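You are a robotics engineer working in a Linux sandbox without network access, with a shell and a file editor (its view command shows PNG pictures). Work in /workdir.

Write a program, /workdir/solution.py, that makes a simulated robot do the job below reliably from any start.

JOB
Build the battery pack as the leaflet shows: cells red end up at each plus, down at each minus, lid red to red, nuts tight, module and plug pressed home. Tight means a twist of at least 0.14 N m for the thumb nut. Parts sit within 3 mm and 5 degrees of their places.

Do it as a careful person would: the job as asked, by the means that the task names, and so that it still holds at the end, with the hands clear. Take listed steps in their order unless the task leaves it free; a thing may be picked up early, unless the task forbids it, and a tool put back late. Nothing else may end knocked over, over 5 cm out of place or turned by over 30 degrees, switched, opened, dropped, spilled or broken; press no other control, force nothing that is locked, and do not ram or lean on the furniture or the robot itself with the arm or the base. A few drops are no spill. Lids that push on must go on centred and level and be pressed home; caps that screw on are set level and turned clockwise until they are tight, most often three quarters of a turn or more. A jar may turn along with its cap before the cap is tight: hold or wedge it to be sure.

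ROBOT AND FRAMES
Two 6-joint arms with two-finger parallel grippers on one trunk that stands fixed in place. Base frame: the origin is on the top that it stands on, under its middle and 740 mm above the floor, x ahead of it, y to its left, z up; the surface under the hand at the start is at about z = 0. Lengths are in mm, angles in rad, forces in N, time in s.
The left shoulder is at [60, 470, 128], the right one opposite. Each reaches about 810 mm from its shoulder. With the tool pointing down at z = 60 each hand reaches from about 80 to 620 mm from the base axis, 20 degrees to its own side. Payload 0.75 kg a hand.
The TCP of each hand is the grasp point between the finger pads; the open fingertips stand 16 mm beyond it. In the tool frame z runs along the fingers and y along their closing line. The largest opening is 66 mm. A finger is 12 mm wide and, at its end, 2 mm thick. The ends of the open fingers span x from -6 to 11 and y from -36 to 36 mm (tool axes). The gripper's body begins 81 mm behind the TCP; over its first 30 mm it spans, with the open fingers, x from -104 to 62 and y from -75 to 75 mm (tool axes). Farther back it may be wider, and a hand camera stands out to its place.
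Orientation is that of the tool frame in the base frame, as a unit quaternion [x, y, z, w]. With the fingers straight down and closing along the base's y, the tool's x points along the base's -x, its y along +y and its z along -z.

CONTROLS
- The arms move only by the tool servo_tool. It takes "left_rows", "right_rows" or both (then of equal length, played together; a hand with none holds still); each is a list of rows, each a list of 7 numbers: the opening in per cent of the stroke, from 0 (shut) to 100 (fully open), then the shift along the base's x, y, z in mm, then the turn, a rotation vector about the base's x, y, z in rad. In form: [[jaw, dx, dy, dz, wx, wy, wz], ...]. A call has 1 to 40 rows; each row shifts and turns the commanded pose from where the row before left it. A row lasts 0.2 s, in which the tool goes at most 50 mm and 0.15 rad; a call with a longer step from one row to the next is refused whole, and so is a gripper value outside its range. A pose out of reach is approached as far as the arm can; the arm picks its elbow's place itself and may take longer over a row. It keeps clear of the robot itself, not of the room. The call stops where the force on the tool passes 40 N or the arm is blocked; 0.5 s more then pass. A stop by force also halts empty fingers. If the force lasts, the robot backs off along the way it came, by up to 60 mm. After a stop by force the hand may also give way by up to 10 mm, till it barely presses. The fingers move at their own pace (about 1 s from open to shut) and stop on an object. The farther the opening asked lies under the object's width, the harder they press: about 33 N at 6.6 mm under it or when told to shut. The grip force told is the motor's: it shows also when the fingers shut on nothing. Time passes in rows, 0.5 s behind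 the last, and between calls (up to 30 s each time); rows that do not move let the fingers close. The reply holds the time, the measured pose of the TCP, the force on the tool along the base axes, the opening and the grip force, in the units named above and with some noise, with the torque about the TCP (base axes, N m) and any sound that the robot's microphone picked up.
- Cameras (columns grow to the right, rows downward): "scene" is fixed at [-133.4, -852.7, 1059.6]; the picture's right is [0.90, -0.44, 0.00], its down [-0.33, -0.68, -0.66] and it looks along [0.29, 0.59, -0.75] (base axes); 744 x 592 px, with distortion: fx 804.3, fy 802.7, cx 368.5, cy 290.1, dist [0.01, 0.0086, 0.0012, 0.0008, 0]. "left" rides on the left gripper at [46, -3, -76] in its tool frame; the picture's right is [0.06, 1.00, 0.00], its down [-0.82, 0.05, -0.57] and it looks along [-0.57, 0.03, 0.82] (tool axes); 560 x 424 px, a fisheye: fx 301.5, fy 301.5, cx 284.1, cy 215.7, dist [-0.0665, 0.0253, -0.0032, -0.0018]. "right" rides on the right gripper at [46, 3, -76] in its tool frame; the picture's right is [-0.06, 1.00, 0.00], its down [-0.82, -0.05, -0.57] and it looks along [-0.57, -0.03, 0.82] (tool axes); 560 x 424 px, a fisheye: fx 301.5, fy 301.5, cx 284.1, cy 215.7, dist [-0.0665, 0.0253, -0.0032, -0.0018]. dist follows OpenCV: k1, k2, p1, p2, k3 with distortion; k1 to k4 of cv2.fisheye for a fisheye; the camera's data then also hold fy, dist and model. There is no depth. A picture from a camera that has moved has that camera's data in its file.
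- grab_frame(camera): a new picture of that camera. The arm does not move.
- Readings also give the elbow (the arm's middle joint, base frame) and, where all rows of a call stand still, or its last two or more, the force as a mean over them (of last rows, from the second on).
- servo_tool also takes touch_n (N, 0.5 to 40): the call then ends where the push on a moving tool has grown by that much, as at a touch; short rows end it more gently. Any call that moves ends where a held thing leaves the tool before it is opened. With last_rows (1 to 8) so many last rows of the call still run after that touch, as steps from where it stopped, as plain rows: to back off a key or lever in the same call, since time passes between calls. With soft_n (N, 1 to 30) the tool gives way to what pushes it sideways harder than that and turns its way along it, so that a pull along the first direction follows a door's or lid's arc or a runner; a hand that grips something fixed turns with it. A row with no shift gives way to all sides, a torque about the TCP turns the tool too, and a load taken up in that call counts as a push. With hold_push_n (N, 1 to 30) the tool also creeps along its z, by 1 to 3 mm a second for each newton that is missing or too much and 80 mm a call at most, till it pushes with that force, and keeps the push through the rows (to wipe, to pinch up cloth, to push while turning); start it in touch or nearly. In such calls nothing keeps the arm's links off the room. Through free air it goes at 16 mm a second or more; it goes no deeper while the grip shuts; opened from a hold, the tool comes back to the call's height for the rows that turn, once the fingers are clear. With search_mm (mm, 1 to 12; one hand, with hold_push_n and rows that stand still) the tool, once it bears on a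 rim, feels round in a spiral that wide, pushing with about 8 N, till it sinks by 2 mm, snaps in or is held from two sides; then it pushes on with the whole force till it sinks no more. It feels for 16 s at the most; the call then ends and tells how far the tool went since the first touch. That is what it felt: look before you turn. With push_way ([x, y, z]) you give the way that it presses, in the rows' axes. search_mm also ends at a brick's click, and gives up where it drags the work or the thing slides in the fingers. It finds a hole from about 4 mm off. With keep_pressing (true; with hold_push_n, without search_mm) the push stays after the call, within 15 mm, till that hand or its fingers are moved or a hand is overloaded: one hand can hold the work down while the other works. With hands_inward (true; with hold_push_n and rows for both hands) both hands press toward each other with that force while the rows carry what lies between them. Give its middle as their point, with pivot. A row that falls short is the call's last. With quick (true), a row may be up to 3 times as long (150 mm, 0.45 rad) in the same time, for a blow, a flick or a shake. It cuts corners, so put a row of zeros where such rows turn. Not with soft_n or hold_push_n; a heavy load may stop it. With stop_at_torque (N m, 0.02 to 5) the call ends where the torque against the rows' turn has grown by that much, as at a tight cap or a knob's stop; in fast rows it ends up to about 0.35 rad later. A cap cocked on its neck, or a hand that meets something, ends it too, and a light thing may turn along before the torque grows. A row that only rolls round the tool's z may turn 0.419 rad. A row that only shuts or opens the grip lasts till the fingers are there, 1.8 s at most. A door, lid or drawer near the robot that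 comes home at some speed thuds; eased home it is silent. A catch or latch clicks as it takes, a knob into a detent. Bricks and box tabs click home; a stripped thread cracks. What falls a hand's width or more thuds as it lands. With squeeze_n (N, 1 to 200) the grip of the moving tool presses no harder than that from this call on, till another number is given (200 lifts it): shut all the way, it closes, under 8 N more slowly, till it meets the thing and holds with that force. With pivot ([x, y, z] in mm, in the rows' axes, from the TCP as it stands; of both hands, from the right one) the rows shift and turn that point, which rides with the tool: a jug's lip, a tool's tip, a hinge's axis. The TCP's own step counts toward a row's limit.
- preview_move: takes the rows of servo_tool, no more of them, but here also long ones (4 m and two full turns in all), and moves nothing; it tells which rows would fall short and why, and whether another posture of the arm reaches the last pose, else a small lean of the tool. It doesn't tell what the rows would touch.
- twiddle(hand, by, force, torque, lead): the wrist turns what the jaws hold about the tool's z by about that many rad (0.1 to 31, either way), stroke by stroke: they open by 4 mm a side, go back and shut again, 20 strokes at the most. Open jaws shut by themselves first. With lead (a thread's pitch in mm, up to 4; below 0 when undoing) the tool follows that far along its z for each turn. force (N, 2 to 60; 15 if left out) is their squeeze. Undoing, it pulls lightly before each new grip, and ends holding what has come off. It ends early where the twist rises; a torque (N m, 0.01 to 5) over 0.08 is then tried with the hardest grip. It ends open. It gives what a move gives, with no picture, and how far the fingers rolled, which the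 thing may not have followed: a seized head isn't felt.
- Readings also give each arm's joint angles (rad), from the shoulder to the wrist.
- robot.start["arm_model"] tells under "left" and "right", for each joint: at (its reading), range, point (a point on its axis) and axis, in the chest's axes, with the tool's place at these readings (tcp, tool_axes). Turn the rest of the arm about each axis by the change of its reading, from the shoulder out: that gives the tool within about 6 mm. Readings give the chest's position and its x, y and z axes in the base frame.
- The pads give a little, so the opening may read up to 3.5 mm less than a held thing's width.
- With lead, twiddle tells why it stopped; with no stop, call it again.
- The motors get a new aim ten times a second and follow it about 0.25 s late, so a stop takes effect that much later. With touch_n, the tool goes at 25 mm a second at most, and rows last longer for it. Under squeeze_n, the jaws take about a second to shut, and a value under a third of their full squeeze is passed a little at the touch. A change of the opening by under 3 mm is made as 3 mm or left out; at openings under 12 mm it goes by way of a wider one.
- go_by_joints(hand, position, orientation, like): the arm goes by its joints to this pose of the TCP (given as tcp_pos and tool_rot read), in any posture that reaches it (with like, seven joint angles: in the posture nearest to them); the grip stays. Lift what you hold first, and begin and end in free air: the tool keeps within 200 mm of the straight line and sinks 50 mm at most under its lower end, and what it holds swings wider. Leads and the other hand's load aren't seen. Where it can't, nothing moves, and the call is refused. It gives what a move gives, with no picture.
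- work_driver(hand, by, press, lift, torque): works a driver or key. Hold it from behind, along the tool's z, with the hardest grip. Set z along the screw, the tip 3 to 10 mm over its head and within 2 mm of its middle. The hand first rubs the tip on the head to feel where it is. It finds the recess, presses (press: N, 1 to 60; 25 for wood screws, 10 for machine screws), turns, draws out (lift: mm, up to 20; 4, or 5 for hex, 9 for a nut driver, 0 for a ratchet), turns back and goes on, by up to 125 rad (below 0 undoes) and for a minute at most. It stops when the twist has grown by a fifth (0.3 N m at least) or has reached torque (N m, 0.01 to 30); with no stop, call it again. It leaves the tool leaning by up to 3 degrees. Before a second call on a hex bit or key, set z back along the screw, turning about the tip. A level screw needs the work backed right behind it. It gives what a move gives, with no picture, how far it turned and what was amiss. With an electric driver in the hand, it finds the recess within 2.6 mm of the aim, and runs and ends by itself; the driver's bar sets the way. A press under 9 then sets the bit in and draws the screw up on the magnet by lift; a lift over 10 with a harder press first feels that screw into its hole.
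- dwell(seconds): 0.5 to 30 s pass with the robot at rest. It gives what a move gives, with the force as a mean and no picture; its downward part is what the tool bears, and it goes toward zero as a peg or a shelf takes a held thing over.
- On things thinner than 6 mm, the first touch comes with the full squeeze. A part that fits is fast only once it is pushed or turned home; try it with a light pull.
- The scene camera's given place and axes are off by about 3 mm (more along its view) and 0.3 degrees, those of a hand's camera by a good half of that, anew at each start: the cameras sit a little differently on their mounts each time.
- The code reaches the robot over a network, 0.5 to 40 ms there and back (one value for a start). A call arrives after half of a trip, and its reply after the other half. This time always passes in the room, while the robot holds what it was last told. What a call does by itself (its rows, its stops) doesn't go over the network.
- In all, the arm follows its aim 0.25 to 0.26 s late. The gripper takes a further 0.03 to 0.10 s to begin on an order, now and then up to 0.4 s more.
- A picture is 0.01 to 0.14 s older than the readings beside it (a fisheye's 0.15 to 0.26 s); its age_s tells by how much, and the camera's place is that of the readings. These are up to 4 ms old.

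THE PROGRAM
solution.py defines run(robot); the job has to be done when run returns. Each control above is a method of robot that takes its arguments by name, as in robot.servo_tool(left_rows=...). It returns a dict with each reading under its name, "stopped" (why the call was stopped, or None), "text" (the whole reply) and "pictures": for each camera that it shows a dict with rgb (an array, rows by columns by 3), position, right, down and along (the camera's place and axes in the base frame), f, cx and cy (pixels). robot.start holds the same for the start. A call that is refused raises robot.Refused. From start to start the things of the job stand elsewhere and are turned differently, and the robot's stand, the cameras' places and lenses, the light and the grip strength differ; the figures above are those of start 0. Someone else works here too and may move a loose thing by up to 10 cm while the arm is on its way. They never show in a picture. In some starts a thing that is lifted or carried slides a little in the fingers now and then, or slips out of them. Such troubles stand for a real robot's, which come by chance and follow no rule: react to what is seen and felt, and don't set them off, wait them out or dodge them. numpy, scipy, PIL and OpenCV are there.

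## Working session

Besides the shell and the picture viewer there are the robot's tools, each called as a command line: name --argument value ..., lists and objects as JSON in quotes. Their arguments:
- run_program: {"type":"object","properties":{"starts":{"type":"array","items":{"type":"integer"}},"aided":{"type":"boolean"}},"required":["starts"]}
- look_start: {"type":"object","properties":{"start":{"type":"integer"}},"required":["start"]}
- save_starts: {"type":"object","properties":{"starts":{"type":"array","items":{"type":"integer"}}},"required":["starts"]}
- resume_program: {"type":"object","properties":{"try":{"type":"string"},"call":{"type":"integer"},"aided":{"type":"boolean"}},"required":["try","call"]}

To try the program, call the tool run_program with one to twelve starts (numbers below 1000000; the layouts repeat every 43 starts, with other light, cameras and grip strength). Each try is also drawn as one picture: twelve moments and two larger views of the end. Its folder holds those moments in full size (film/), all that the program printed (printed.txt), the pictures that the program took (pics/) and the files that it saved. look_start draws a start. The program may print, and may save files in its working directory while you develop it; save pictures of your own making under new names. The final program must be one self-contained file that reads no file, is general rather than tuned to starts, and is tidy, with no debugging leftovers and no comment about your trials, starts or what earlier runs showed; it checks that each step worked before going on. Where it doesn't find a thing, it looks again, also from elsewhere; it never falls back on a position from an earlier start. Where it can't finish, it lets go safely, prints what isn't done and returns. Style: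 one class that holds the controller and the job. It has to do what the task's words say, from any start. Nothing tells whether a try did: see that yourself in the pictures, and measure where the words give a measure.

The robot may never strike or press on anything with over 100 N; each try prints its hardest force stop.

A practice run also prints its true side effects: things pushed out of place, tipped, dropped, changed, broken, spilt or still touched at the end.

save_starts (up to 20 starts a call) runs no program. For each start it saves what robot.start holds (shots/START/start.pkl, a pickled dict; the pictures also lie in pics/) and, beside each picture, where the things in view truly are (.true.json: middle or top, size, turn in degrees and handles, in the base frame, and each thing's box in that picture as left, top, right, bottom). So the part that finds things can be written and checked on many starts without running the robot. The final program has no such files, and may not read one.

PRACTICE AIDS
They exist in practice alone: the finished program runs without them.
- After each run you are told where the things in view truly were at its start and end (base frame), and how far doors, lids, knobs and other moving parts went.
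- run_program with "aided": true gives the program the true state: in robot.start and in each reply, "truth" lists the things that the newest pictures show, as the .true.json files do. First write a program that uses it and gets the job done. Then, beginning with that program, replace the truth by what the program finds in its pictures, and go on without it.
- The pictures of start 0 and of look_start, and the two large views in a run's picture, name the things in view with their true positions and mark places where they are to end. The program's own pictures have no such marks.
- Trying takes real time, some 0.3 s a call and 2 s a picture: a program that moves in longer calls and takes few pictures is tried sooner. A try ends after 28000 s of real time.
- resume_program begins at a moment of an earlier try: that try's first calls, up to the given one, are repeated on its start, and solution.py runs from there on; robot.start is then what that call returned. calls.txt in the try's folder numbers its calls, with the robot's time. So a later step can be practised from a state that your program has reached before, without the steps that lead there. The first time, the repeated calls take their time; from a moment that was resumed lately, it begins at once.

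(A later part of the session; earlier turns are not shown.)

```bash
cd /workdir/dev; cat src/10_geometry.py src/20_parts.py src/50_state.py src/55_motion.py
```

```text
"""Builds the battery pack with two soft arms and their hand cameras.

The parts are found by colour and then followed by their edges. One Kalman filter holds the places of all parts and
the errors of both arms, so every picture also calibrates the arm that took it. Lengths are in mm, angles in rad.
"""
from contextlib import suppress
from functools import reduce
from types import SimpleNamespace

import cv2
import numpy as np
from scipy.linalg import block_diag
from scipy.spatial.transform import Rotation

X, Y, Z = np.eye(3)


class Record(SimpleNamespace):
    """Named fields; two records are the same only if they are one."""
    __eq__, __ne__, __hash__ = object.__eq__, object.__ne__, object.__hash__


# ---------------------------------------------------------------- poses and lenses

def turn(vector):
    return cv2.Rodrigues(np.asarray(vector, float))[0]


def pose(position=(0, 0, 0), axes=np.eye(3)):
    result = np.eye(4)
    result[:3, :3], result[:3, 3] = axes, position
    return result


def spin(axis, angle):
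    return pose(axes=turn(axis * angle))


def inverse(t):
    return pose(-t[:3, :3].T @ t[:3, 3], t[:3, :3].T)


def apply(t, points):
    return np.asarray(points, float) @ t[:3, :3].T + t[:3, 3]


def raised(t, height):
    result = t.copy()
    result[..., 2, 3] += height
    return result


def twist(v):
    return pose(v[:3], turn(v[3:]))


def untwist(t):
    return np.r_[t[:3, 3], Rotation.from_matrix(t[:3, :3]).as_rotvec()]


def adjoint(t):
    """Carries a small shift and turn from a frame into that frame's parent."""
    axes = t[:3, :3]
    return np.block([[axes, np.cross(t[:3, 3], axes.T).T], [np.zeros((3, 3)), axes]])


def length(v):
    return np.linalg.norm(v, axis=-1)


def unit(v):
    return v / np.maximum(length(v), 1e-12)[..., None]


def lens_of(picture):
    """Every lens is taken as a fisheye; for an ordinary one, the series of the tangent gives the coefficients."""
    k = picture.get("dist", [0] * 5)
    if len(k) != 4:
        k = (1 / 3 + k[0], 2 / 15 + k[0] + k[1], 17 / 315, 62 / 2835)
    return Record(f=np.array([picture["f"], picture.get("fy", picture["f"])]),
                  centre=np.array([picture["cx"], picture["cy"]]), k=np.asarray(k, float))


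def camera_pose(picture):
    axes = np.column_stack([picture[name] for name in ("right", "down", "along")])
    return pose(picture["position"], Rotation.from_matrix(axes).as_matrix())


def fisheye_gain(lens, angle):
    s = np.minimum(angle * angle, 1.96)
    return 1 + s * (lens.k[0] + s * (lens.k[1] + s * (lens.k[2] + s * lens.k[3])))


def project(lens, points):
    """Pixels of points given in the camera's frame."""
    radius = np.maximum(np.hypot(points[..., 0], points[..., 1]), 1e-9)
    angle = np.arctan2(radius, points[..., 2])
    return points[..., :2] * (angle * fisheye_gain(lens, angle) / radius)[..., None] * lens.f + lens.centre


def rays(lens, pixels):
    """Unit rays through pixels, in the camera's frame."""
    flat = (np.asarray(pixels, float) - lens.centre) / lens.f
    angle = radius = np.maximum(length(flat), 1e-9)
    for _ in range(5):
        angle = radius / fisheye_gain(lens, angle)
    return np.concatenate([flat * (np.sin(angle) / radius)[..., None], np.cos(angle)[..., None]], -1)


# ---------------------------------------------------------------- the parts

TABLE, STEEL, BLACK, RED, WHITE, YELLOW, GREEN, TEAL, BRASS, ORANGE, BLUE, GREY, DARK, PIT, ANY = range(15)
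SOCKETS = (np.arange(6) - 2.5) * 22.15
STUDS = (-79.1, 79.1)
STAND_HOLES = [(x, y) for x in (-38, 0, 38) for y in (-20, 20)]
PLATE_TOP, BLOCK_TOP, STAND_TOP, POST_TOP, STUD_TOP = 5.1, 23.1, 20, 62.7, 91
CELL_HALF, SPACER_HEIGHT, LID_HEIGHT, HEADER_TOP = 32.5, 12, 10.3, 19
MODULE_X, PLUG_X, CELL_IN_CRADLE, CELL_IN_STAND = -22, 36, 43, 37.7


def box(colour, x, y, z):
    return [0, colour, *[(a + b) / 2 for a, b in (x, y, z)], *[abs(b - a) / 2 for a, b in (x, y, z)]]


def disc(colour, x, y, radius, z):
    return [1, colour, x, y, (z[0] + z[1]) / 2, radius, radius, abs(z[1] - z[0]) / 2]


def span(width, middle=0.0):
    return middle - width / 2, middle + width / 2


def paint(z, layer=1):
    return z + 0.02 * (layer - 1), z + 0.02 * layer


def make_shape(solids, step=1.25):
    """A part made of boxes and upright cylinders, with points along all its edges."""
    def along(half):
        count = max(1, int(2 * half / step))
        return (2 * np.arange(count) + 1) / count - 1

    solids, rows = np.array(solids, float), []
    for i, (is_round, colour, *_, hx, hy, hz) in enumerate(solids):
        levels, heights = (1,) if hz < 0.1 else (1, -1), along(hz) if hz > 1 else ()
        if is_round:
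            rows += [(i, 0, np.cos(a), np.sin(a), z, -np.sin(a), np.cos(a), 0)
                     for z in levels for a in np.pi * along(np.pi * hx)]
            rows += [(i, side, 0, 0, z, 0, 0, 1) for side in (1, -1) for z in heights]
        elif colour != ANY:
            for side in (1, -1):
                rows += [(i, 0, t, side, z, 1, 0, 0) for z in levels for t in along(hx)]
                rows += [(i, 0, side, t, z, 0, 1, 0) for z in levels for t in along(hy)]
                rows += [(i, 0, side, y, t, 0, 0, 1) for y in (1, -1) for t in heights]
    rows, centre, half = np.reshape(rows, (-1, 8)), solids[:, 2:5], solids[:, 5:8]
    low, high = (centre - half).min(0), (centre + half).max(0)
    return Record(round=solids[:, 0] > 0, colour=solids[:, 1].astype(int), centre=centre, half=half, step=step,
                  own=rows[:, 0].astype(int), side=rows[:, 1], at=rows[:, 2:5], tangent=rows[:, 5:8],
                  low=low, high=high, middle=(low + high) / 2, radius=length(high - low) / 2)


def cradle_solids():
    solids = [box(STEEL, span(196), span(72), (0, PLATE_TOP)),
              box(BLACK, span(137.3), span(30.4), (PLATE_TOP, BLOCK_TOP)),
              box(RED, span(9.5, -93.35), span(60.8), paint(PLATE_TOP))]
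    for i, x in enumerate(SOCKETS):
        solids += [disc(PIT, x, 0, 10.4, paint(BLOCK_TOP)),
                   box(DARK if i % 2 else RED, span(16.3, x), span(16.2, -25.2), paint(PLATE_TOP)),
                   box(WHITE, span(11, x), span(2.7, -25.2), paint(PLATE_TOP, 2))]
        if i % 2 == 0:
            solids += [box(WHITE, span(2.7, x), span(11, -25.2), paint(PLATE_TOP, 2))]
    for x in STUDS:
        solids += [disc(STEEL, x, 0, 5.1, (PLATE_TOP, POST_TOP)), disc(STEEL, x, 0, 2.4, (POST_TOP, STUD_TOP))]
    return solids


def lid_solids():
    solids = [box(WHITE, span(174), span(30), (0, LID_HEIGHT)), box(GREEN, span(134.1), span(27.6), paint(LID_HEIGHT))]
    solids += [box(RED, (-87.02, -68.1), (7.4 * side, 15.02 * side), (0, LID_HEIGHT + 0.02)) for side in (1, -1)]
    solids += [box(RED, (-87.04, -86.6), span(30.06), (0, LID_HEIGHT - 0.02))]
    solids += [disc(DARK, x, 0, 3.6, paint(LID_HEIGHT)) for x in STUDS]
    for x, y, long, wide in ((MODULE_X, 8.5, 36.4, 9.4), (MODULE_X, -8.5, 24.5, 9.2), (PLUG_X, 0, 18.2, 11.7)):
        solids += [box(BLACK, span(long, x), span(wide, y), (LID_HEIGHT + 0.02, HEADER_TOP)),
                   box(PIT, span(long - 3, x), span(wide - 3, y), paint(HEADER_TOP))]
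    return solids


SHAPES = {kind: make_shape(solids) for kind, solids in dict(
    cradle=cradle_solids(),
    stand=[box(GREY, span(116), span(80), (0, STAND_TOP))]
    + [disc(DARK, x, y, 9.9, paint(STAND_TOP)) for x, y in STAND_HOLES],
    cell=[disc(TEAL, 0, 0, 9, span(2 * CELL_HALF)), disc(RED, 0, 0, 9.03, (25.2, 30.8)),
          disc(RED, 0, 0, 8, paint(CELL_HALF)), disc(STEEL, 0, 0, 3.4, paint(CELL_HALF, 2)),
          disc(STEEL, 0, 0, 6.9, (-CELL_HALF - 0.25, -CELL_HALF))],
    spacer=[box(YELLOW, span(174), span(30), (0, SPACER_HEIGHT))]
    + [disc(ANY, x, 0, 10.2, paint(SPACER_HEIGHT)) for x in SOCKETS]
    + [disc(ANY, x, 0, 3.6, paint(SPACER_HEIGHT)) for x in STUDS],
    lid=lid_solids(),
    nut=[disc(BRASS, 0, 0, 6.7, (0, 2.1)), disc(BRASS, 0, 0, 4.9, (2.1, 6.9)), disc(BRASS, 0, 0, 10.16, (6.9, 15.4)),
         disc(BRASS, 0, 0, 9.4, (15.4, 16)), disc(ANY, 0, 0, 2.6, paint(16)), disc(ANY, 0, 0, 2.6, paint(0, 0))],
    module=[box(BLUE, span(46), span(26), (8.1, 9.3)), box(STEEL, span(29.4, -5), span(12.5), (9.3, 18.2)),
            box(BLACK, span(7.2, 16.2), span(5.1), (9.3, 10.5)), box(BLACK, span(32.4), span(4.5, 8.5), (0, 8.1)),
            box(BLACK, span(20.5), span(4.5, -8.5), (0, 8.1))],
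    plug=[box(ORANGE, span(18.6), span(11.4), (8.1, 22.5)), box(ORANGE, span(14), span(7.1), (0, 8.1)),
          box(ANY, span(12), span(3), (22.5, 32))]).items()}


def gaps(shape, points):
    """Signed distance from points, given in the part's frame, to the part."""
    nearest = np.full(points.shape[:-1], np.inf)
    for is_round, centre, half in zip(shape.round, shape.centre, shape.half):
        if half[2] > 0.2:
            out = abs(points - centre) - half
            if is_round:
                out[..., 0], out[..., 1] = length(points[..., :2] - centre[:2]) - half[0], -np.inf
            nearest = np.minimum(nearest, length(np.maximum(out, 0)) + np.minimum(out.max(-1), 0))
    return nearest



def gaps_to(scene, points):
    return np.min([gaps(shape, apply(inverse(where), points)) for shape, where in scene], axis=0)


def corners_of(shape):
    """The corners of a part's box, and the points half way between them."""
    return np.stack(np.meshgrid(*np.linspace(shape.low, shape.high, 3).T), -1).reshape(-1, 3)


# ---------------------------------------------------------------- the controller and the job

KINDS = ["cradle", "stand", *["cell"] * 6, "spacer", "lid", "nut", "nut", "module", "plug"]
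# Spread of an arm's errors: joint offsets, shift and turn of its foot, and what is left at the tool in any posture.
ARM_SPREAD = np.array([0.02, 0.008, 0.008, 0.05, 0.025, 0.03, 4, 4, 3, 0.007, 0.007, 0.003,
                       0.5, 0.5, 0.5, 0.004, 0.004, 0.002])
CAMERA_SPREAD = np.array([3, 3, 6, 0.006, 0.006, 0.006])
# The angles after which a nut holds on its stud and up to which it runs free, and the twists (N m) at which it is snug, tight and amply tight.
FIRST_TURN, RUN_DOWN, SNUG, TIGHT, AMPLE = 0.7, 34.0, 0.09, 0.15, 0.2
ASIDE = [(0, 0), (1.3, 0), (-1.3, 0), (0, 1.3), (0, -1.3), (2.6, 0), (-2.6, 0)]


def make_steps(cradle, lid):
    """The leaflet's steps in their order: a kind of part goes into a seat, or the nut in a seat is tightened."""
    def step(name, kind, parent, local, entry, hover):
        return Record(name=name, kind=kind, seat=make_seat(parent, local, entry, hover), tight=None)

    def tightening(name, nut):
        return Record(name=name, kind="nut", seat=nut.seat, tight=False)

    first, second = (step(f"set on thumb nut {i + 1}", "nut", cradle, pose((x, 0, 90.3)), 1.0, 32)
                     for i, x in enumerate(STUDS))
    return [*[step(f"put a cell into socket {i + 1}", "cell", cradle,
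                   pose((SOCKETS[i], 0, CELL_IN_CRADLE)) @ spin(X, np.pi * i), 12.7, 75) for i in (0, 2, 4, 1, 3, 5)],
            step("put on the spacer", "spacer", cradle, pose(POST_TOP * Z), 28.3, 55),
            step("put on the lid", "lid", cradle, pose((CELL_IN_CRADLE + CELL_HALF) * Z), 15.5, 45),
            first, tightening("tighten thumb nut 1", first), second, tightening("tighten thumb nut 2", second),
            step("press in the module", "module", lid, pose((MODULE_X, 0, 11.2)), 7.8, 38),
            step("press in the plug", "plug", lid, pose((PLUG_X, 0, 11.2)), 7.8, 38)]


class Setback(Exception):
    """A step did not go as meant; the job takes stock and tries again."""


class NoWay(Setback):
    """An arm has no clear way to a pose."""


class Impasse(Exception):
    """The job can't be finished."""


class PackBuilder:
    def __init__(self, robot):
        self.robot, self.random = robot, np.random.default_rng(0)
        self.hands = [self.make_hand(name, slice(18 * i, 18 * i + 18)) for i, name in enumerate(SHOULDERS)]
        self.scene_camera = Record(name="scene", slot=slice(36, 42), parent=None, mount=np.eye(4),
                                   local=camera_pose(robot.start["pictures"]["scene"]))
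        self.parts = [Record(kind=kind, shape=SHAPES[kind], slot=slice(42 + 6 * i, 48 + 6 * i), parent=None, local=None,
                             seat=None, match=None, hint=None, ghost=[], rough=True, dropped=False, tried=[], turned=0.0)
                      for i, kind in enumerate(KINDS)]
        self.cradle, self.stand, self.lid = (self.parts[KINDS.index(kind)] for kind in ("cradle", "stand", "lid"))
        self.covariance = np.diag(np.r_[ARM_SPREAD, ARM_SPREAD, CAMERA_SPREAD, np.zeros(6 * len(KINDS))] ** 2)
        self.fixtures, self.steps, self.snaps = list(TRUNK), make_steps(self.cradle, self.lid), 0

    def make_hand(self, name, slot):
        start, shoulder = self.robot.start, SHOULDERS[name]
        picture, opening = start["pictures"][name], start[name + "_grip_width"]
        tool = pose(start[name + "_tcp_pos"], Rotation.from_quat(start[name + "_tool_rot"]).as_matrix())
        joints, given = solve_joints(pose(-shoulder) @ tool), inverse(tool) @ camera_pose(picture)
        view = make_view(picture, given, opening)
        return Record(name=name, shoulder=shoulder, slot=slot, error=np.zeros(18), given_mount=given,
                      mount=measure_mount(view, given, opening), sight=Record(lens=view.lens, free=view.free), joints=joints,
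                      command=joints, bias=np.zeros(6), play=PLAY, way=np.zeros(6), opening=opening,
                      jaw=100.0, held=None, leg=None, angles=start[name + "_joint angles"], force=0 * Z, torque=0 * Z)

    # ------------------------------------------------------------ where things are

    def lineage(self, part):
        """A part and the parts that bear it, from the lowest up."""
        return [*self.lineage(part.parent), part] if part in self.parts else []

    def known(self, kind=None):
        return [part for part in self.parts
                if kind in (None, part.kind) and all(link.local is not None for link in self.lineage(part))]

    @staticmethod
    def foot(hand):
        return pose(hand.shoulder, np.eye(3)) @ twist(hand.error[6:12])

    def tool_at(self, hand, joints):
        """Where the tool truly is at these readings of the joints."""
        return self.foot(hand) @ chain(joints + hand.error[:6])[-1] @ twist(hand.error[12:])

    def joints_for(self, hand, tools):
        return solve_joints(inverse(self.foot(hand)) @ tools @ inverse(twist(hand.error[12:]))) - hand.error[:6]

    def where(self, thing):
        if thing in self.hands:
            return self.tool_at(thing, thing.joints)
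        return np.eye(4) if thing is None else self.where(thing.parent) @ thing.local

    def motion(self, thing):
        """How each entry of the filter's state shifts and turns a hand or a part, in the base frame."""
        if thing is None:
            return np.zeros((6, len(self.covariance)))
        if thing in self.hands:
            result, foot = self.motion(None), self.foot(thing)
< truncated lines 329-337 >
... of the state moves a part against a hand's camera, in the part's frame."""
        return adjoint(inverse(self.where(part))) @ (self.motion(part) - self.motion(hand))

    def loosen(self, part, shift, yaw, rise=0.0, tilt=0.0):
        """Allows that a part has moved by about so much: along the table, about the upright, up, and out of level."""
        axes = np.kron(np.eye(2), self.where(part)[:3, :3])
        spread = axes.T @ np.diag([shift, shift, rise, tilt, tilt, yaw]) ** 2 @ axes
        if part.kind in ("cell", "nut"):
            spread[5] = spread[:, 5] = 0
        self.covariance[part.slot, part.slot] += spread

    def assign(self, part, parent, where, spread, seat=None):
        """Takes a part to be at this pose, on or in the parent (the table is None), whatever was known before."""
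        part.local, part.parent, part.seat, part.ghost = inverse(self.where(parent)) @ where, parent, seat, []
        self.covariance[part.slot] = self.covariance[:, part.slot] = 0
        self.loosen(part, *spread)

    def correct(self, change):
        for hand in self.hands:
            hand.error = hand.error + change[hand.slot]
        for thing in (self.scene_camera, *self.known()):
            thing.local = thing.local @ twist(change[thing.slot])

    def snapshot(self):
        return self.covariance.copy(), [(thing, dict(vars(thing))) for thing in (*self.hands, *self.parts, self.scene_camera)]

    def restore(self, snapshot):
        self.covariance = snapshot[0].copy()
        for thing, fields in snapshot[1]:
            vars(thing).update(fields)

    def set_joints(self, hand, joints):
        """Takes new readings; what is left of the arm's error fades as its posture changes."""
        keep, rest = np.exp(-length(joints - hand.joints) / 0.7), slice(hand.slot.start + 12, hand.slot.stop)
        self.covariance[rest] *= keep
        self.covariance[:, rest] *= keep
        self.covariance[rest, rest] += np.diag((1 - keep ** 2) * ARM_SPREAD[12:] ** 2)
        hand.error[12:] *= keep
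        hand.joints = joints

    def scene(self, ignore=()):
        return [(part.shape, self.where(part)) for part in self.known() if part not in ignore] + self.fixtures

    # ------------------------------------------------------------ looking

    def picture(self, hand):
        picture = self.robot.grab_frame(camera=hand.name)["pictures"][hand.name]
        if hand is self.scene_camera:
            view = make_view(picture)
        else:
            self.set_joints(hand, solve_joints(pose(-hand.shoulder) @ camera_pose(picture) @ inverse(hand.given_mount)))
            view = make_view(picture, hand.mount, hand.opening)
        view.hand, view.camera = hand, self.where(hand) @ hand.mount
        return view

    def look(self, hand):
        view = self.picture(hand)
        for part in self.known():
            self.loosen(part, 0.05, 0.0005)
        self.refine(view)
        return view

    def edges_in(self, view, parts):
        scene, known = self.scene(), self.known()
        edges = {part: visible_edges(view, scene, known.index(part)) for part in parts}
        return {part: found for part, found in edges.items() if len(found.point) >= 8}

    def refine(self, view):
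        """Fits arm and parts to a picture, and notes for each part what share of its edges was found there."""
        def change_by(step):
            change[:] += step
            self.correct(step)
            view.camera = self.where(view.hand) @ view.hand.mount

        change, (values, vectors) = np.zeros(len(self.covariance)), np.linalg.eigh(self.covariance)
        change_by(0 * change)
        for part in self.parts:
            part.match = None
        parts = [part for part in self.known() if length(self.where(part)[:3, 3] - view.camera[:3, 3]) < 2.3 * view.lens.f[0]]
        root = vectors * np.sqrt(values.clip(0))
        edges = self.edges_in(view, parts)
        for group in [parts, *[[part] for part in parts]]:
            for scale in (1.0, 0.3):
                step, rest = self.search(view, {part: edges[part] for part in group if part in edges}, scale * root)
                if step is None:
                    break
                change_by(step)
                edges = {part: found for part, found in edges.items() if part not in group}
                edges.update(self.edges_in(view, group))
                searched = rest / scale
            if group is parts and (step is not None or scale < 1):
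                root = searched
        covariance = self.covariance
        for reach in (4, 2, 2):
            step, covariance = self.settle(view, edges, change, reach)
            change_by(step)
            if reach == 4:
                edges = self.edges_in(view, parts)
            else:
                edges = {part: found for part, found in edges.items() if part.match > 0.25}
        self.covariance = (covariance + covariance.T) / 2

    def search(self, view, edges, root):
        """A wide search along the changes that move these edges most; gives the change and the spread that is left."""
        if not edges:
            return None, root
        for part, found in edges.items():
            place_edges(view, found, self.where(part))
        effect = np.concatenate([found.slope @ self.link(view.hand, part) for part, found in edges.items()]) @ root
        few = slice(None, None, 1 + len(effect) // 400)
        ways, sizes, mixes = np.linalg.svd(effect[few], full_matrices=False)
        count = min(6, (sizes > 0.7 * np.sqrt(len(ways))).sum())
        if not count:
            return None, root
        joined = Record(**{name: np.concatenate([getattr(found, name) for found in edges.values()])[few]
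                           for name in ("pixel", "normal", "colours")})
        basis = root @ mixes[:count].T
        mix = search_edges(view, joined, ways[:, :count] * sizes[:count], self.random)
        return basis @ mix, root - basis @ mixes[:count]

    def settle(self, view, edges, change, reach):
        """One robust update of the filter from the edges nearest to where they are expected."""
        measures = [(part, place_edges(view, found, self.where(part)).slope, self.link(view.hand, part),
                     *nearest_edges(view, found, reach)) for part, found in edges.items()]
        step, size = np.zeros(len(change)), len(change)
        for scale in (reach / 2, reach / 3, reach / 4):
            information, pull = np.zeros((size, size)), np.zeros(size)
            for part, slope, link, offset, weight in measures:
                miss, distance = offset - slope @ (link @ step), length(self.where(part)[:3, 3] - view.camera[:3, 3])
                part.match = np.mean((abs(miss) < max(1, 0.45 * view.lens.f[0] / distance)) & (weight > 0.1))
                weighted, flaw = slope.T * (2 * weight / (1 + (miss / scale) ** 2)), 0.05 + 0.0008 * distance
                flaws = np.repeat([flaw, flaw / part.shape.radius], 3) ** 2
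                weighted = link.T @ np.linalg.solve(np.eye(6) + weighted @ slope * flaws, weighted)
                information, pull = information + weighted @ slope @ link, pull + weighted @ offset
            covariance = np.linalg.solve(np.eye(size) + self.covariance @ information, self.covariance)
            step = covariance @ (pull + information @ change) - change
        return step, covariance

    def seen(self, view, part):
        """Whether a fitted picture shows a part where it is thought to be; None if too little of it is in sight."""
        fit, area = agreement(view, self.scene(), self.known().index(part))
        size = part.shape.radius * view.lens.f[0] / length(self.where(part)[:3, 3] - view.camera[:3, 3])
        if part.match is None or area < 200:
            return None
        if part.match > 0.25 and fit > 0.33:
            return True
        return False if area > 0.06 * size ** 2 and (fit < 0.5 or part.parent is None) else None

    # ------------------------------------------------------------ moving

    def call(self, control, **arguments):
        reply = getattr(self.robot, control)(**arguments)
        self.snaps += any(line.startswith("heard") and "snap" in line for line in reply["text"].splitlines())
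        for hand in self.hands:
            axes = Rotation.from_quat(reply[hand.name + "_tool_rot"]).as_matrix()
            joints = solve_joints(pose(reply[hand.name + "_tcp_pos"] - hand.shoulder, axes))
            if length(joints - hand.joints) > 0.004 or hand.name in str(arguments):
                self.set_joints(hand, joints)
            hand.opening, hand.angles = reply[hand.name + "_grip_width"], reply[hand.name + "_joint angles"]
            hand.force, hand.torque = (np.array(reply[hand.name + name]) for name in ("_force", "_torque"))
        return reply

    @staticmethod
    def lose_command(hand):
        """After a stop, the arm's commanded pose is known only roughly."""
        hand.command, hand.bias, hand.way = hand.joints + droop(hand.joints), np.zeros(6), np.zeros(6)

    def get_in_step(self, hand):
        """In free air, commands the arm to where it is, so that the commanded pose is known again."""
        self.lose_command(hand)
        tool = pose(hand.shoulder) @ chain(hand.command)[-1]
        with suppress(self.robot.Refused):
            self.call("go_by_joints", hand=hand.name, position=tool[:3, 3].tolist(), like=list(hand.angles),
                      orientation=Rotation.from_matrix(tool[:3, :3]).as_quat().tolist())

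    def send(self, hand, aims, **options):
        """Commands these joint angles, one a row."""
        for first in range(0, len(aims), 40):
            batch = aims[first:first + 40]
            tools = np.array([chain(joints)[-1] for joints in (hand.command, *batch)])
            turns = Rotation.from_matrix(tools[1:, :3, :3] @ tools[:-1, :3, :3].transpose(0, 2, 1)).as_rotvec()
            rows = np.c_[np.full(len(batch), hand.jaw), np.diff(tools[:, :3, 3], axis=0), turns]
            reply = self.call("servo_tool", **{hand.name + "_rows": rows.tolist()}, **options)
            hand.command = batch[-1]
            if reply["stopped"]:
                self.lose_command(hand)
                raise Setback(f"the {hand.name} arm was stopped: {reply['stopped']}")
        return reply

    def learn_play(self, hand, before, way):
        """In free air a joint that has moved trails its command by all its play, any other by no more than that."""
        slack = hand.command - hand.joints - droop(hand.joints) - hand.bias
        moved = (abs(hand.joints - before) > 0.002) & (way != 0)
        turned = moved & (way == -hand.way)
        hand.play = (hand.play + 0.1 * turned * (slack * way - hand.play)).clip(0.4 * PLAY, 2.5 * PLAY)
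        hand.bias = hand.bias + slack - np.where(moved, way * hand.play, slack.clip(-hand.play, hand.play))
        hand.way = np.where(moved, way, hand.way)
        if length((chain(hand.joints + hand.bias)[-1] - chain(hand.joints)[-1])[:3, 3]) > 24:
            self.lose_command(hand)
            raise Setback(f"the {hand.name} arm falls short of its aim")

    def drive(self, hand, path, speed=180.0, free=True):
        """Takes the joints along a path, leading each by its play."""
        before, points = hand.joints, np.array([hand.joints, *path])
        points = np.concatenate([points[:1], *[np.linspace(a, b, 2 + int(length(b - a) / 0.05))[1:]
                                               for a, b in zip(points, points[1:])]])
        tools = np.array([chain(joints)[-1] for joints in points])
        cost = np.maximum.reduce([length(np.diff(tools[:, :3, 3], axis=0)), 330 * abs(np.diff(points, axis=0)).max(1),
                                  330 * length(np.diff(tools[:, :3, :3], axis=0).reshape(-1, 9)) / np.sqrt(2)])
        done = np.r_[0, np.cumsum(cost + 1e-9)]
        stops = np.column_stack([np.interp(ramp(done[-1], speed) * done[-1], done, column) for column in points.T])
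        ways = np.sign(np.gradient(stops, axis=0)) * (np.ptp(stops, axis=0) > 0.001)
        aims = [stop + droop(stop) + hand.bias + hand.play * way for stop, way in zip(stops, ways)]
        self.send(hand, np.array([*aims, aims[-1]]))
        if free:
            self.learn_play(hand, before, ways[-1])

    def glide(self, hand, tool, speed=60.0, free=True):
        """Moves the tool along a straight line."""
        start = self.where(hand)
        way = untwist(inverse(start) @ tool)
        shares = np.linspace(0, 1, 2 + int(length(way[:3]) / 10))[1:]
        path = self.joints_for(hand, np.array([start @ twist(way * share) for share in shares]))
        if (path < JOINT_LOW - 0.2).any() or (abs(path) > 3.04).any():
            raise Setback(f"out of the {hand.name} arm's reach")
        self.drive(hand, path, speed, free)

    def nudge(self, hand, point, place, speed=25.0, free=True):
        """Brings a point of the tool to a place by a pure shift of the command, which is finer than its turns."""
        before, now = hand.joints, apply(self.where(hand), point)
        tool, shift = chain(hand.command)[-1], (place - now) @ self.foot(hand)[:3, :3]
        aim, *beside = solve_joints(np.array([pose(shift + step) @ tool for step in (0 * X, X, Y, Z)]))
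        centre = aim - droop(before + aim - hand.command) - hand.bias - before
        effect = np.array([apply(self.tool_at(hand, before + (aim - hand.command) / 2 + step), point)
                           for step in 1e-3 * np.r_[np.zeros((1, 6)), np.eye(6)]])
        effect, extra = 1e3 * (effect[1:] - effect[0]), np.zeros(3)
        slack = hand.command - before - droop(before) - hand.bias
        high, low = (hand.play * np.where(side * slack > 0, 1, 0.7) for side in (1, -1))
        for spread in (5, 2, 0.8, 0.3, 0.1):
            tries = extra + spread * self.random.standard_normal((1500, 3))
            pull = centre + tries @ (beside - aim)
            miss = (now + (pull - pull.clip(-low, high)) @ effect - place) * [1, 1, 0.5]
            extra = tries[((miss ** 2).sum(1) + 0.002 * (tries ** 2).sum(1)).argmin()]
        aims = solve_joints(np.array([pose(share * shift + min(1, 2 * share) * extra) @ tool
                                      for share in (*ramp(length(shift), speed)[1:], 1)]))
        self.send(hand, aims)
        if free:
            self.learn_play(hand, before, np.sign(hand.joints - before))

    def set_jaw(self, hand, opening, **options):
        hand.jaw = float(np.clip(100 * opening / STROKE, 0, 100))
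        self.send(hand, np.array([hand.command] * 2), **options)

    def pushing(self, hand, joints, point, force):
        """The command with which the arm stays in this posture while a point of the tool pushes straight down."""
        lever = adjoint(pose(-apply(self.where(hand), point))) @ self.motion(hand)[:, hand.slot][:, :6]
        lead = -force * lever[2] * COMPLIANCE
        return joints + droop(joints) + hand.bias + lead + lead.clip(-hand.play, hand.play)
```

```bash
cd /workdir/dev; cat src/65_find.py src/40_arm.py src/45_grasps.py; cat hooks.py
```

```text
    # ------------------------------------------------------------ finding the parts

    def lose(self, part):
        """Forgets where a part is; what is built on the cradle stays with it."""
        if part is self.stand:
            for cell in self.known("cell"):
                if cell.parent is part:
                    self.lose(cell)
        if part.parent not in self.hands:
            part.ghost = [(other.shape, self.where(other)) for other in self.known() if part in self.lineage(other)]
        part.dropped |= part.parent not in (None, self.stand) or part.seat is not None
        part.hint, part.local, part.parent, part.seat = self.where(part)[:3, 3], None, None, None

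    def spot(self, view, part):
        """Seeks a part that stands on the table by its colours, and corrects the filter with the sighting."""
        load = [other for other in self.parts if part in self.lineage(other)[:-1]]
        riders = [(other.shape, reduce(np.matmul, [link.local for link in self.lineage(other)[1:]])) for other in load]
        if part is self.stand and not load:
            riders = [(SHAPES["cell"], cell_in_stand(hole, False)) for hole in STAND_HOLES]
        maps, found = colour_maps(view, self.scene([part, *load])), []
        for rest in rests_of(part):
            score, place = detect(view, maps, [(part.shape, rest), *riders], self.random)
            found.append((score, on_table(place) @ rest))
        score, seen = max(found, key=lambda pair: pair[0])
        if score < (0.68 if riders else 0.8):
            part.hint = seen[:3, 3] if score > 0.6 else part.hint
            return False
        if part.local is None:
            likely = [(value, where) for value, where in found if value > score - 0.2]
            if len(likely) > 1:
                seen = max(likely, key=lambda pair: pair[0] + 2 * self.try_out(view, part, pair[1]))[1]
            self.assign(part, None, seen, (50, 0.5, 0.05, 0.001))
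            part.rough = True
        where = self.where(part)
        ray = where[:3, 3] - view.camera[:3, 3]
        across, blur = np.linalg.svd([ray])[2][1:], 0.7 + 1.5 * length(ray) / view.lens.f[0]
        slope = block_diag(across @ where[:3, :3], where[2, :3]) @ self.link(view.hand, part)
        miss = np.r_[across @ (seen - where)[:3, 3], np.arctan(np.tan(untwist(seen @ inverse(where))[5]))]
        spread = slope @ self.covariance @ slope.T + np.diag([blur, blur, 1.5 * blur / part.shape.radius]) ** 2
        if miss @ np.linalg.solve(spread, miss) > 30:
            return False
        gain = np.linalg.solve(spread, slope @ self.covariance).T
        self.correct(gain @ miss)
        self.covariance = self.covariance - gain @ spread @ gain.T
        view.camera = self.where(view.hand) @ view.hand.mount
        return True

    def try_out(self, view, part, where):
        """The share of a lost part's edges that a picture would show if the part lay on the table like this."""
        before = self.snapshot()
        self.assign(part, None, where, (1.5, 0.2, 0.05, 0.001))
        self.refine(view)
        match = part.match or 0.0
        self.restore(before)
        view.camera = self.where(view.hand) @ view.hand.mount
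        return match

    def discover(self, view):
        """Seeks in a picture the parts whose places aren't known."""
        absent = []
        for part in self.parts:
            if part.kind == "cell" and part.local is None and self.stand.local is not None and "cell" not in absent:
                self.count_cells(view)
            if part.local is None and part.kind not in absent:
                if not self.find_in_seat(view, part) and not self.spot(view, part):
                    absent.append(part.kind)
        self.refine(view)

    def find_in_seat(self, view, part):
        """Whether a lost part is plainly seen in the seat that is to be filled next; if so it is taken to be there."""
        seat, before = next((step.seat for step in self.undone()[:1] if step.kind == part.kind), None), self.snapshot()
        if part.hint is None or seat is None or seat.parent not in self.known():
            return False
        self.assign(part, seat.parent, self.where(seat.parent) @ seat.local, (0.8, 0.01, 2, 0.02), seat)
        self.refine(view)
        if self.seen(view, part) and agreement(view, self.scene(), self.known().index(part))[0] > 0.6:
            return True
        self.restore(before)
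        view.camera = self.where(view.hand) @ view.hand.mount
        return False

    def count_cells(self, view):
        filled = [cell.local[:2, 3] for cell in self.known("cell") if cell.parent is self.stand]
        holes = [hole for hole in STAND_HOLES if all(length(place - hole) > 10 for place in filled)]
        missing, stand = [part for part in self.parts if part.kind == "cell" and part.local is None], self.where(self.stand)
        for cell, local in zip(missing, read_stand(view, self.scene(), stand, holes, self.random)):
            self.assign(cell, self.stand, stand @ local, (0.4, 0, 0.2, 0.01))

    def overview(self):
        for hand in self.hands:
            self.park(hand)
        return self.picture(self.scene_camera)

    def view_of(self, points, hands=None, leans=(0, 0.35, -0.35, 0.7), distances=(150, 200)):
        """A picture from a hand that is brought where it sees these points best."""
        tools = np.array([pose(points.mean(0)) @ spin(Z, yaw) @ spin(Y, np.pi + lean) @ pose(-distance * Z)
                          for yaw in np.arange(16) * np.pi / 8 for lean in leans for distance in distances])
        options = []
        for hand in hands or self.hands:
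            shown = usable(hand.sight, project(hand.sight.lens, np.array([apply(inverse(tool @ hand.mount), points)
                                                                          for tool in tools])))
            costs = (length(self.joints_for(hand, tools) - hand.joints) / 3 + 8 * (1 + tools[:, 2, 2]) - 6 * shown.mean(1)
                     + 5 * bool(hand.held) + self.random.random(len(tools)) / 2)
            good = self.room(hand, tools) > 35
            options += [(cost, hand, tool) for cost, tool in zip(costs[good], tools[good])]
        for _, hand, tool in sorted(options, key=lambda option: option[0])[:6]:
            try:
                if not hand.held and hand.jaw < 100:
                    self.set_jaw(hand, STROKE)
                self.travel(hand, tool)
                return self.picture(hand)
            except NoWay:
                continue
        return None

    def outline(self, part):
        return apply(self.where(part), corners_of(part.shape))

    def find_missing(self):
        """Looks from ever more places, first where most of the table is still unexplained, till all parts are found."""
        grid = np.moveaxis(np.mgrid[-60:580:15, -540:541:15, 5:6], 0, -1)[:, :, 0]
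        unseen = np.zeros(grid.shape[:2])

        def near(point, reach):
            return np.exp(-(length(grid - point * (X + Y)) / reach) ** 2)

        for attempt in range(24):
            missing = [part for part in self.parts if part.local is None]
            if not missing:
                return
            if attempt % 12 == 0:
                unseen = (near(250 * X, 450) + 0.2) * (gaps_to(self.fixtures, grid) > 5)
                view = self.overview()
            else:
                worth = unseen * (1 + sum(30 * near(part.hint, 90) for part in missing if part.hint is not None))
                target = grid.reshape(-1, 3)[cv2.GaussianBlur(worth, (0, 0), 2).argmax()]
                unseen *= 1 - 0.9 * near(target, 90)
                view = self.view_of(target + 60 * np.array([X, -X, Y, -Y, 0 * X]))
                if view is None:
                    continue
                self.refine(view)
            self.discover(view)
            bare = cv2.erode(colour_maps(view, self.scene())[TABLE] * view.free, np.ones((5, 5)))
            unseen *= 1 - 0.95 * bare[pixels_of(view, grid)] * (length(grid - view.camera[:3, 3]) < 2.3 * view.lens.f[0])
        raise Impasse("can't find the " + ", ".join(part.kind for part in self.parts if part.local is None))

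    def take_stock(self):
        """Clears the view, finds the leaflet and the parts, and calibrates each arm on the large part nearest to it."""
        for hand in self.hands:
            self.get_in_step(hand)
            self.drive(hand, [np.r_[hand.joints[0], PARKED[1:5], hand.joints[5]], PARKED])
        overview = without_arms(self.overview(), make_view(self.robot.start["pictures"]["scene"]))
        self.find_leaflet(overview)
        self.discover(overview)
        for hand in self.hands:
            large = [part for part in self.known() if part.shape.radius > 60]
            for part in sorted(large, key=lambda part: length(self.where(part)[:3, 3] - hand.shoulder - 200 * X)):
                view = self.view_of(self.outline(part), [hand])
                if view and self.spot(view, part):
                    self.refine(view)
                    self.discover(view)
                    part.rough = False
                    break
        self.find_leaflet(overview)

    def find_leaflet(self, overview):
        overview.camera = self.where(self.scene_camera)
        score, place = detect_leaflet(overview, colour_maps(overview, TRUNK), self.random)
        if score > 0.6:
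            self.fixtures = [*TRUNK, (LEAFLET, on_table(place) @ LEAFLET_LEAN)]

    def inspect(self, part):
        """Finds a part anew, in a near picture that shows all of it; a dropped nut is looked at from its side."""
        aslant = part.dropped and part.kind == "nut" and self.view_of(self.outline(part), None, (-0.5, -0.7), (70, 90))
        view = aslant or self.view_of(self.outline(part))
        if view:
            self.lose(part)
            self.refine(view)
            self.discover(view)
        part.rough = False

    def confirm(self, view, part):
        """Makes sure that a part and what bears it are where they are thought to be."""
        for link in self.lineage(part):
            if self.seen(view, link) is False:
                self.lose(link)
                self.discover(view)
                raise Setback(f"the {link.kind} is not where it was")

# ---------------------------------------------------------------- the arms

SHOULDERS = dict(left=np.array([60, 470, 128.1]), right=np.array([60, -470, 128.1]))
JOINT_AXES = (Z, Y, Y, Z, Y, Z)
LINKS = np.array([[0, 0, 0], [59.55, 0, 300], [0, 0, 200], [0, 0, 100], [0, 0, 104.7], [0, 0, 95]])
UPPER_ARM, FOREARM, HAND = length(LINKS[1]), 300.0, 199.7
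ELBOW_OFFSET = np.arctan2(LINKS[1, 0], LINKS[1, 2])
JOINT_LOW, JOINT_HIGH = np.array([[-2.7, -1.5, 0.52, -1.9, 0.3, -2.98], [2.7, 1.17, 2.9, 1.9, 2.14, 2.98]])
PLAY = np.array([5.5, 10, 6, 1.5, 2, 3]) * 1e-3
MASSES = [(1, (20, 0, 190), 0.8), (2, (0, 0, 180), 1.2), (5, (0, 0, -20), 0.9)]
SOFTNESS = np.array([0, 18, 23, 0, 0, 0]) * 1e-6
COMPLIANCE = np.array([2.6, 2.8, 3.2, 12, 15, 12]) * 1e-6
STROKE = 66.1


def chain(joints):
    """The frames of the six joints and of the tool, from the shoulder."""
    frames, end = [], np.eye(4)
    for axis, angle, link in zip(JOINT_AXES, joints, LINKS):
        frames.append(end @ spin(axis, angle))
        end = frames[-1] @ pose(link)
    return frames + [end]


def solve_joints(tools):
    """Joint angles, elbow up, for tool poses given from the shoulder; out of reach the elbow comes out straight."""
    axes = tools[..., :3, :3]
    wrist = tools[..., :3, 3] - HAND * axes[..., 2]
    swing, out = np.arctan2(wrist[..., 1], wrist[..., 0]), length(wrist[..., :2])
    bend = np.arccos(((length(wrist) ** 2 - UPPER_ARM ** 2 - FOREARM ** 2) / (2 * UPPER_ARM * FOREARM)).clip(-1, 1))
    lean = np.arctan2(out, wrist[..., 2]) - np.arctan2(FOREARM * np.sin(bend), UPPER_ARM + FOREARM * np.cos(bend))
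    forearm = Rotation.from_euler("ZY", np.stack([swing, lean + bend], -1).reshape(-1, 2)).as_matrix()
    rest = np.swapaxes(forearm.reshape(axes.shape), -1, -2) @ axes
    return np.stack([swing, lean - ELBOW_OFFSET, bend + ELBOW_OFFSET, np.arctan2(rest[..., 1, 2], rest[..., 0, 2]),
                     np.arccos(rest[..., 2, 2].clip(-1, 1)), np.arctan2(rest[..., 2, 1], -rest[..., 2, 0])], -1)


def droop(joints):
    """How far each joint must be led against the arm's weight."""
    frames = chain(joints)
    masses = [(apply(frames[i], place), mass) for i, place, mass in MASSES]
    return SOFTNESS * [sum(mass * np.cross(at - frames[j][:3, 3], Z) for at, mass in masses[max(0, min(j - 1, 2)):])
                       @ frames[j][:3, :3] @ JOINT_AXES[j] for j in range(6)]


def ramp(distance, speed):
    """The share of a move that is done after each row, starting and ending gently."""
    return (1 - np.cos(np.linspace(0, np.pi, 3 + int(np.ceil(8 * distance / speed))))) / 2


def finger_balls():
    balls = []
    for z in (14.5, 12, 9, 5.5, 1.5, -3, -8.5, -15, -23, -32, -43, -56):
        back, front = -0.36 * (16 - z), 9.7 + 0.21 * (16 - z)
        inner, outer = 0.1 * (16 - z), min(2.7 + 0.4 * (16 - z), 28)
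        radius = (outer - inner) / 2
        balls += [(x, inner + radius, z, radius) for x in np.linspace(back + radius * 0.8, front - radius * 0.8, 4)]
    return np.array(balls)


FINGER_BALLS = finger_balls()
BODY_BALLS = np.array([(x, y, -97, 22) for x in (-20, 10, 40) for y in (-54, -27, 0, 27, 54)]
                      + [(x, y, z, 24) for x, z in ((-50, -110), (-82, -105), (-85, -135)) for y in (-12, 12)]
                      + [(0, 0, z, 45) for z in (-130, -165, -200, -215)], float)


def hand_balls(opening):
    """Balls that fill the gripper, in the tool's frame: x, y, z and radius."""
    finger = FINGER_BALLS + [0, opening / 2, 0, 0]
    return np.concatenate([finger, finger * [1, -1, 1, 1], BODY_BALLS])


def part_balls(shape):
    """Balls that roughly fill a part."""
    size = shape.high - shape.low
    radius = size.min() / 2
    lines = [np.linspace(low + radius, high - radius, 1 + int(np.ceil((high - low) / radius - 2.1)))
             for low, high in zip(shape.low, shape.high)]
    centres = np.stack(np.meshgrid(*lines), -1).reshape(-1, 3)
    return np.c_[centres, np.full(len(centres), radius)]


TRUNK = [(make_shape([disc(ANY, 0, 0, 49, (0, 45)), disc(ANY, 0, 0, 42, (45, 105))]), np.eye(4)),
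         (make_shape([disc(ANY, 0, 0, 28, (0, 560))]), pose((0, 0, 85), turn(-0.38 * Y)))]
ARM_FOOT = make_shape([disc(ANY, 0, 0, 115, (0, 14)), disc(ANY, 0, 0, 75, (14, 170)),
                       box(ANY, (-215, 0), span(110), (0, 55))])
TRUNK += [(ARM_FOOT, pose(shoulder * (X + Y))) for shoulder in SHOULDERS.values()]
PARKED = np.array([0, -0.35, 1.9, 0, 1.59, 0])


# ---------------------------------------------------------------- grasps

def make_seat(parent, local, entry, hover):
    """A part's place in its parent (the table is None), and the heights above it at which it enters and is clear."""
    return Record(parent=parent, local=local, entry=entry, hover=hover)


def make_grasp(centre, approach, closing, width, depth, cost, ahead=4.0):
    """The tool's pose in a part's frame that has the part's centre of grip so far ahead of and beyond the TCP."""
    axes = np.column_stack([np.cross(closing, approach), closing, approach])
    return Record(tool=pose(centre - axes @ (ahead, 0, depth), axes), width=width, opening=width + min(12, 0.7 * width),
                  cost=cost, unsteady=(centre[0] / 35) ** 2)


def leaning(closing, degrees):
    return turn(np.radians(degrees) * closing) @ -Z


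def both_ways(*leans):
    return [way * lean for lean in leans for way in (1, -1)]


def fan(centre, closings, width, depth, leans, cost=0.0):
    """Grasps that lean from straight down by these angles about the closing line."""
    return [make_grasp(np.array(centre), leaning(closing, lean), closing, width, depth,
                       cost + 0.3 * (min(abs(lean), 180 - abs(lean)) / 45) ** 2) for closing in closings for lean in leans]


def flipped(grasps):
    return [Record(**{**vars(grasp), "tool": spin(Y, np.pi) @ grasp.tool}) for grasp in grasps]


def for_relay(grasps):
    """Grasps that serve only to lay a part down elsewhere, not to fit it."""
    return [Record(**{**vars(grasp), "unsteady": np.inf}) for grasp in grasps]


def bar_grasps(closings):
    return [grasp for x in (0, 22, -22, 44, -44, 66, -66)
            for grasp in fan((x, 0, 6.5), closings, 30, 11, [0, *both_ways(15, 30)], (x / 90) ** 2)]


CELL_GRASPS = (fan((0, 0, 18), [Y], 18, 3, [0, *both_ways(12, 24, 36)])
               + fan((0, 0, 19), [Y], 18, 11, both_ways(35, 45, 55), 0.5)
               + [make_grasp(0 * Z, X, Y, 18, 10, 0.2)])
GRASPS = dict(
    cell=CELL_GRASPS + flipped(CELL_GRASPS),
    spacer=bar_grasps([Y]), lid=bar_grasps([Y, -Y]),
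    nut=fan((0, 0, 11.5), [Y], 20.2, 10.5, [0])
    + for_relay(fan((0, 0, 11.5), [Y], 20.2, 10.5, both_ways(15, 30, 45, 60, 75, 90, 105, 120))
                + fan((0, 0, 9), [Y], 20.2, 13, both_ways(140, 160, 179))),
    module=fan((0, 0, 14.5), [Y, -Y], 12.5, 12, [0]) + fan((0, 0, 15), [Y, -Y], 12.5, 13.3, both_ways(15, 30), 0.1)
    + for_relay(fan((0, 0, 8.7), [X, -X], 46, 12, both_ways(20, 35), 0.5)),
    plug=fan((0, 0, 15.5), [X, -X], 18.6, 13.5, [0, *both_ways(35, 45, 55, 72, 90, 108, 125)]))
TURNING_GRASP = make_grasp(11.5 * Z, -Z, Y, 20.2, 10.5, 0, 0)
# The turns after which a part is as before.
EQUALS = {kind: np.array([spin(Z, 2 * np.pi * i / count) for i in range(count)])
          for kind, count in dict(cell=24, nut=24, spacer=2, plug=2, lid=1, module=1).items()}
# How a part can be left lying on the table.
RESTS = dict(cell=[pose(9 * Z, turn(np.pi / 2 * Y))], plug=[pose((0, 16, 5.7), turn(np.pi / 2 * X)), np.eye(4)],
             **{kind: [np.eye(4)] for kind in ("cradle", "stand", "spacer", "lid", "nut", "module")})
# How else it may lie once it has been dropped.
TUMBLES = dict(cell=[pose(CELL_HALF * Z), pose(CELL_HALF * Z) @ spin(Y, np.pi)],
               nut=[pose(height * Z) @ spin(Y, tilt) @ pose(-8 * Z)
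                    for height, tilt in ((9.6, np.pi / 3), (10.16, np.pi / 2), (8, np.pi))])


def rests_of(part):
    return RESTS[part.kind] + TUMBLES.get(part.kind, []) * part.dropped



# ================= development hooks
import pickle, time, sys, os, traceback
np.set_printoptions(precision=2, suppress=True, linewidth=200)
TRUE_KIND={'cell cradle':'cradle','teal cell':'cell','yellow cell spacer':'spacer','contact lid':'lid','thumb nut':'nut','blue protection module':'module','orange link plug':'plug','cell stand':'stand'}
class Tap:
    def __init__(s,robot): s.r=robot; s.start=robot.start; s.Refused=robot.Refused; s.n=0; s.log=[]; s.truth=robot.start.get('truth'); s.f=open('log.txt','w'); s.t0=time.time()
    def say(s,*a):
        print(s.n,*a,file=s.f,flush=True)
    def __getattr__(s,name):
        def f(**k):
            r=getattr(s.r,name)(**k); s.n+=1; s.last=r
            if r.get('truth'): s.truth=r['truth']
            s.log.append((s.n,name,k,{a:b for a,b in r.items() if a!='pictures'}))
            if r.get('stopped') or 'heard' in r.get('text','') or name not in('servo_tool','grab_frame'):
                s.say('!',name,[l for l in r['text'].split('\n') if not l.startswith(('left','right','chest','clock','stop'))],r.get('stopped'))
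            return r
        return f
def true_pose(t):
    k=TRUE_KIND[t['name']];R=turn([0,0,np.radians(t['yaw'])])@turn([np.radians(t['tilt']),0,0]);c=np.array(t['centre'],float)
    if k=='cell': c[2]=np.mean(t['foot_top_z']);return pose(c,R)
    if k=='plug': return pose(c-R[:,2]*16,R)
    return pose([c[0],c[1],t['foot_top_z'][0]],R)
def traced(name,show):
    def f(s,*a,**k):
        r=getattr(PackBuilder,name)(s,*a,**k);t=show(s,r,*a)
        if t is not None: s.say(' ',name,*t)
        return r
    return f
def pn(s,p): return '%s%d'%(p.kind[:2],s.parts.index(p))
def vs_truth(s,p):
    c=apply(s.where(p),p.shape.middle);t=[np.array(t['centre'])-c for t in s.robot.truth or [] if TRUE_KIND.get(t['name'])==p.kind]
    return min(t,key=length).round(0) if t else None
def state(s,h): return ['F',h.force.round(0),'w',h.opening]
def nudged(s,r,h,point,place,*a): return [(apply(s.where(h),point)-place).round(1),*state(s,h)]
class Dev(PackBuilder):
    def say(s,*a): s.robot.say(*a)
    def dump(s):
        return pickle.dumps(({k:v for k,v in s.__dict__.items() if k!='robot' and not callable(v)},s.robot.n))
    def keep(s,tag):
        open(f'ck_{s.robot.n}.pkl','wb').write(s.dump());s.say('== checkpoint',tag)
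    def picture(s,hand):
        v=super().picture(hand);open(f'pre_{s.robot.n}.pkl','wb').write(s.dump());return v
    def refine(s,view):
        t=time.time();c=view.camera.copy();super().refine(view);d=untwist(inverse(c)@view.camera)
        s.say('   fit',view.hand.name[0],'%.1fmm %.2fdeg'%(length(d[:3]),np.degrees(length(d[3:]))),' '.join('%s:%.2f'%(pn(s,p),p.match) for p in s.known() if p.match),'%.1fs'%(time.time()-t))
        open(f'post_{s.robot.n}.pkl','wb').write(s.dump())
    def advance(s):
        s.keep(s.undone()[0].name if s.undone() else 'end');return super().advance()
    def persist(s,action):
        def f():
            try: return action()
            except (Setback,s.robot.Refused) as e: s.say('SETBACK',e);SB.append(e);raise
            except Impasse as e: s.say('SETBACK Impasse',e);raise
        return super().persist(f)
    try_out=traced('try_out',lambda s,r,v,p,w:[pn(s,p),'tilt %.0f'%np.degrees(np.arccos(w[2,2].clip(-1,1))),'%.2f'%r,[(t['centre'],t['tilt']) for t in s.robot.truth or [] if TRUE_KIND.get(t['name'])==p.kind and length(t['centre']-w[:3,3])<40]])
    find_in_seat=traced('find_in_seat',lambda s,r,v,p:[pn(s,p)] if r else None)
    spot=traced('spot',lambda s,r,v,p:[v.hand.name[0],pn(s,p),r,'%.2f'%SCORE[0],*([s.where(p)[:3,3].round(0),vs_truth(s,p)] if r else [])])
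    count_cells=traced('count_cells',lambda s,r,v:[[(pn(s,c),int(round(c.local[2,2]))) for c in s.known('cell') if c.parent is s.stand]])
    seen=traced('seen',lambda s,r,v,p:[pn(s,p),'%.2f %.2f %d'%(p.match or 0,*agreement(v,s.scene(),s.known().index(p))),*([] if r else ['NOT' if r is False else 'hidden',vs_truth(s,p)])])
    choose=traced('choose',lambda s,l,st:l and [pn(s,l.part),l.hand.name,l.grasp.tool[2,2].round(2),'%.2f'%l.cost,'direct' if l.seat is st.seat else l.seat.local[:3,3]])
    nudge=traced('nudge',nudged)
    set_jaw=traced('set_jaw',lambda s,r,h,o:state(s,h) if o==0 else None)
    release=traced('release',lambda s,r,l:[pn(s,l.part),untwist(inverse(l.seat.local)@l.part.local)*[1,1,1,57,57,57]])
    roll=traced('roll',lambda s,r,h,j,a,*x:['%.2f T %.2f'%(a,r),*state(s,h),[(t['centre'][2],t['yaw']) for t in s.robot.truth or [] if 'nut' in t['name'] and t['centre'][2]>50]])
    press=traced('press',lambda s,r,l,a:[r,np.round(s.misfit(l),1),s.snaps])
    thread=traced('thread',lambda s,r,l,a:[r,'lower True' if r else '',np.round(s.misfit(l),1)])
    pull=traced('pull',lambda s,r,*a:['%.2f'%r])
    lower=traced('lower',lambda s,r,l,*a:[r,np.round(s.misfit(l),1)])
    find_leaflet=traced('find_leaflet',lambda s,r,v:[apply(s.fixtures[-1][1],(0,0,149)).round(),np.degrees(untwist(s.fixtures[-1][1]@inverse(LEAFLET_LEAN))[5]).round(),[(t['centre'],t['yaw']) for t in s.robot.start.get('truth',[]) if 'leaf' in t['name']],s.cradle.local is not None and vs_truth(s,s.cradle)])
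    def learn_play(s,h,*a):
        b=h.bias;super().learn_play(h,*a);d=length((chain(h.joints+h.bias)[-1]-chain(h.joints)[-1])[:3,3])
        if d>12: s.say('   bias %.0f'%d,h.bias,h.play*1000)
    def pushing(s,h,j,point,force):
        if force>7 or force==0: s.say('   push',force,apply(s.where(h),point),*state(s,h))
        return super().pushing(h,j,point,force)
SB=[];real_print=print
def print(*a,**k):
    if not a or str(a[0])!='Setback:': real_print(*a,**k)
SCORE=[0];_detect=detect
def detect(*a):
    r=_detect(*a);SCORE[0]=r[0];return r
class Loader(pickle.Unpickler):
    def find_class(s,m,n): return Record if n=='Record' else super().find_class(m,n)
def load(f): return Loader(open(f,'rb')).load()
def revive(f):
    b=Dev.__new__(Dev);d,n=load(f);b.__dict__.update(d)
    for p in b.parts: p.shape=SHAPES[p.kind];p.tried=getattr(p,'tried',[]);p.dropped=getattr(p,'dropped',False);p.turned=getattr(p,'turned',0.0)
    for h in b.hands:
        pass
    return b,n
def run(robot):
    import __main__
    sys.modules.setdefault(Record.__module__,__main__)
    if not hasattr(sys.modules[Record.__module__],'Record'): sys.modules[Record.__module__].Record=Record
    tap=Tap(robot)
    try:
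        if RESUME:
            b,tap.n=revive(RESUME);b.robot=tap;tap.last=robot.start
            if type(robot).__name__=='Fake': robot.T={h.name:pose(h.shoulder)@chain(h.joints)[-1] for h in b.hands}
        else: b=Dev(tap)
        experiment(b)
    except Exception:
        tap.say(traceback.format_exc());print(traceback.format_exc()[-70:])
    pickle.dump(tap.log,open('calls.pkl','wb'));print(len(SB),'setbacks; real %.0f s'%(time.time()-tap.t0))
```

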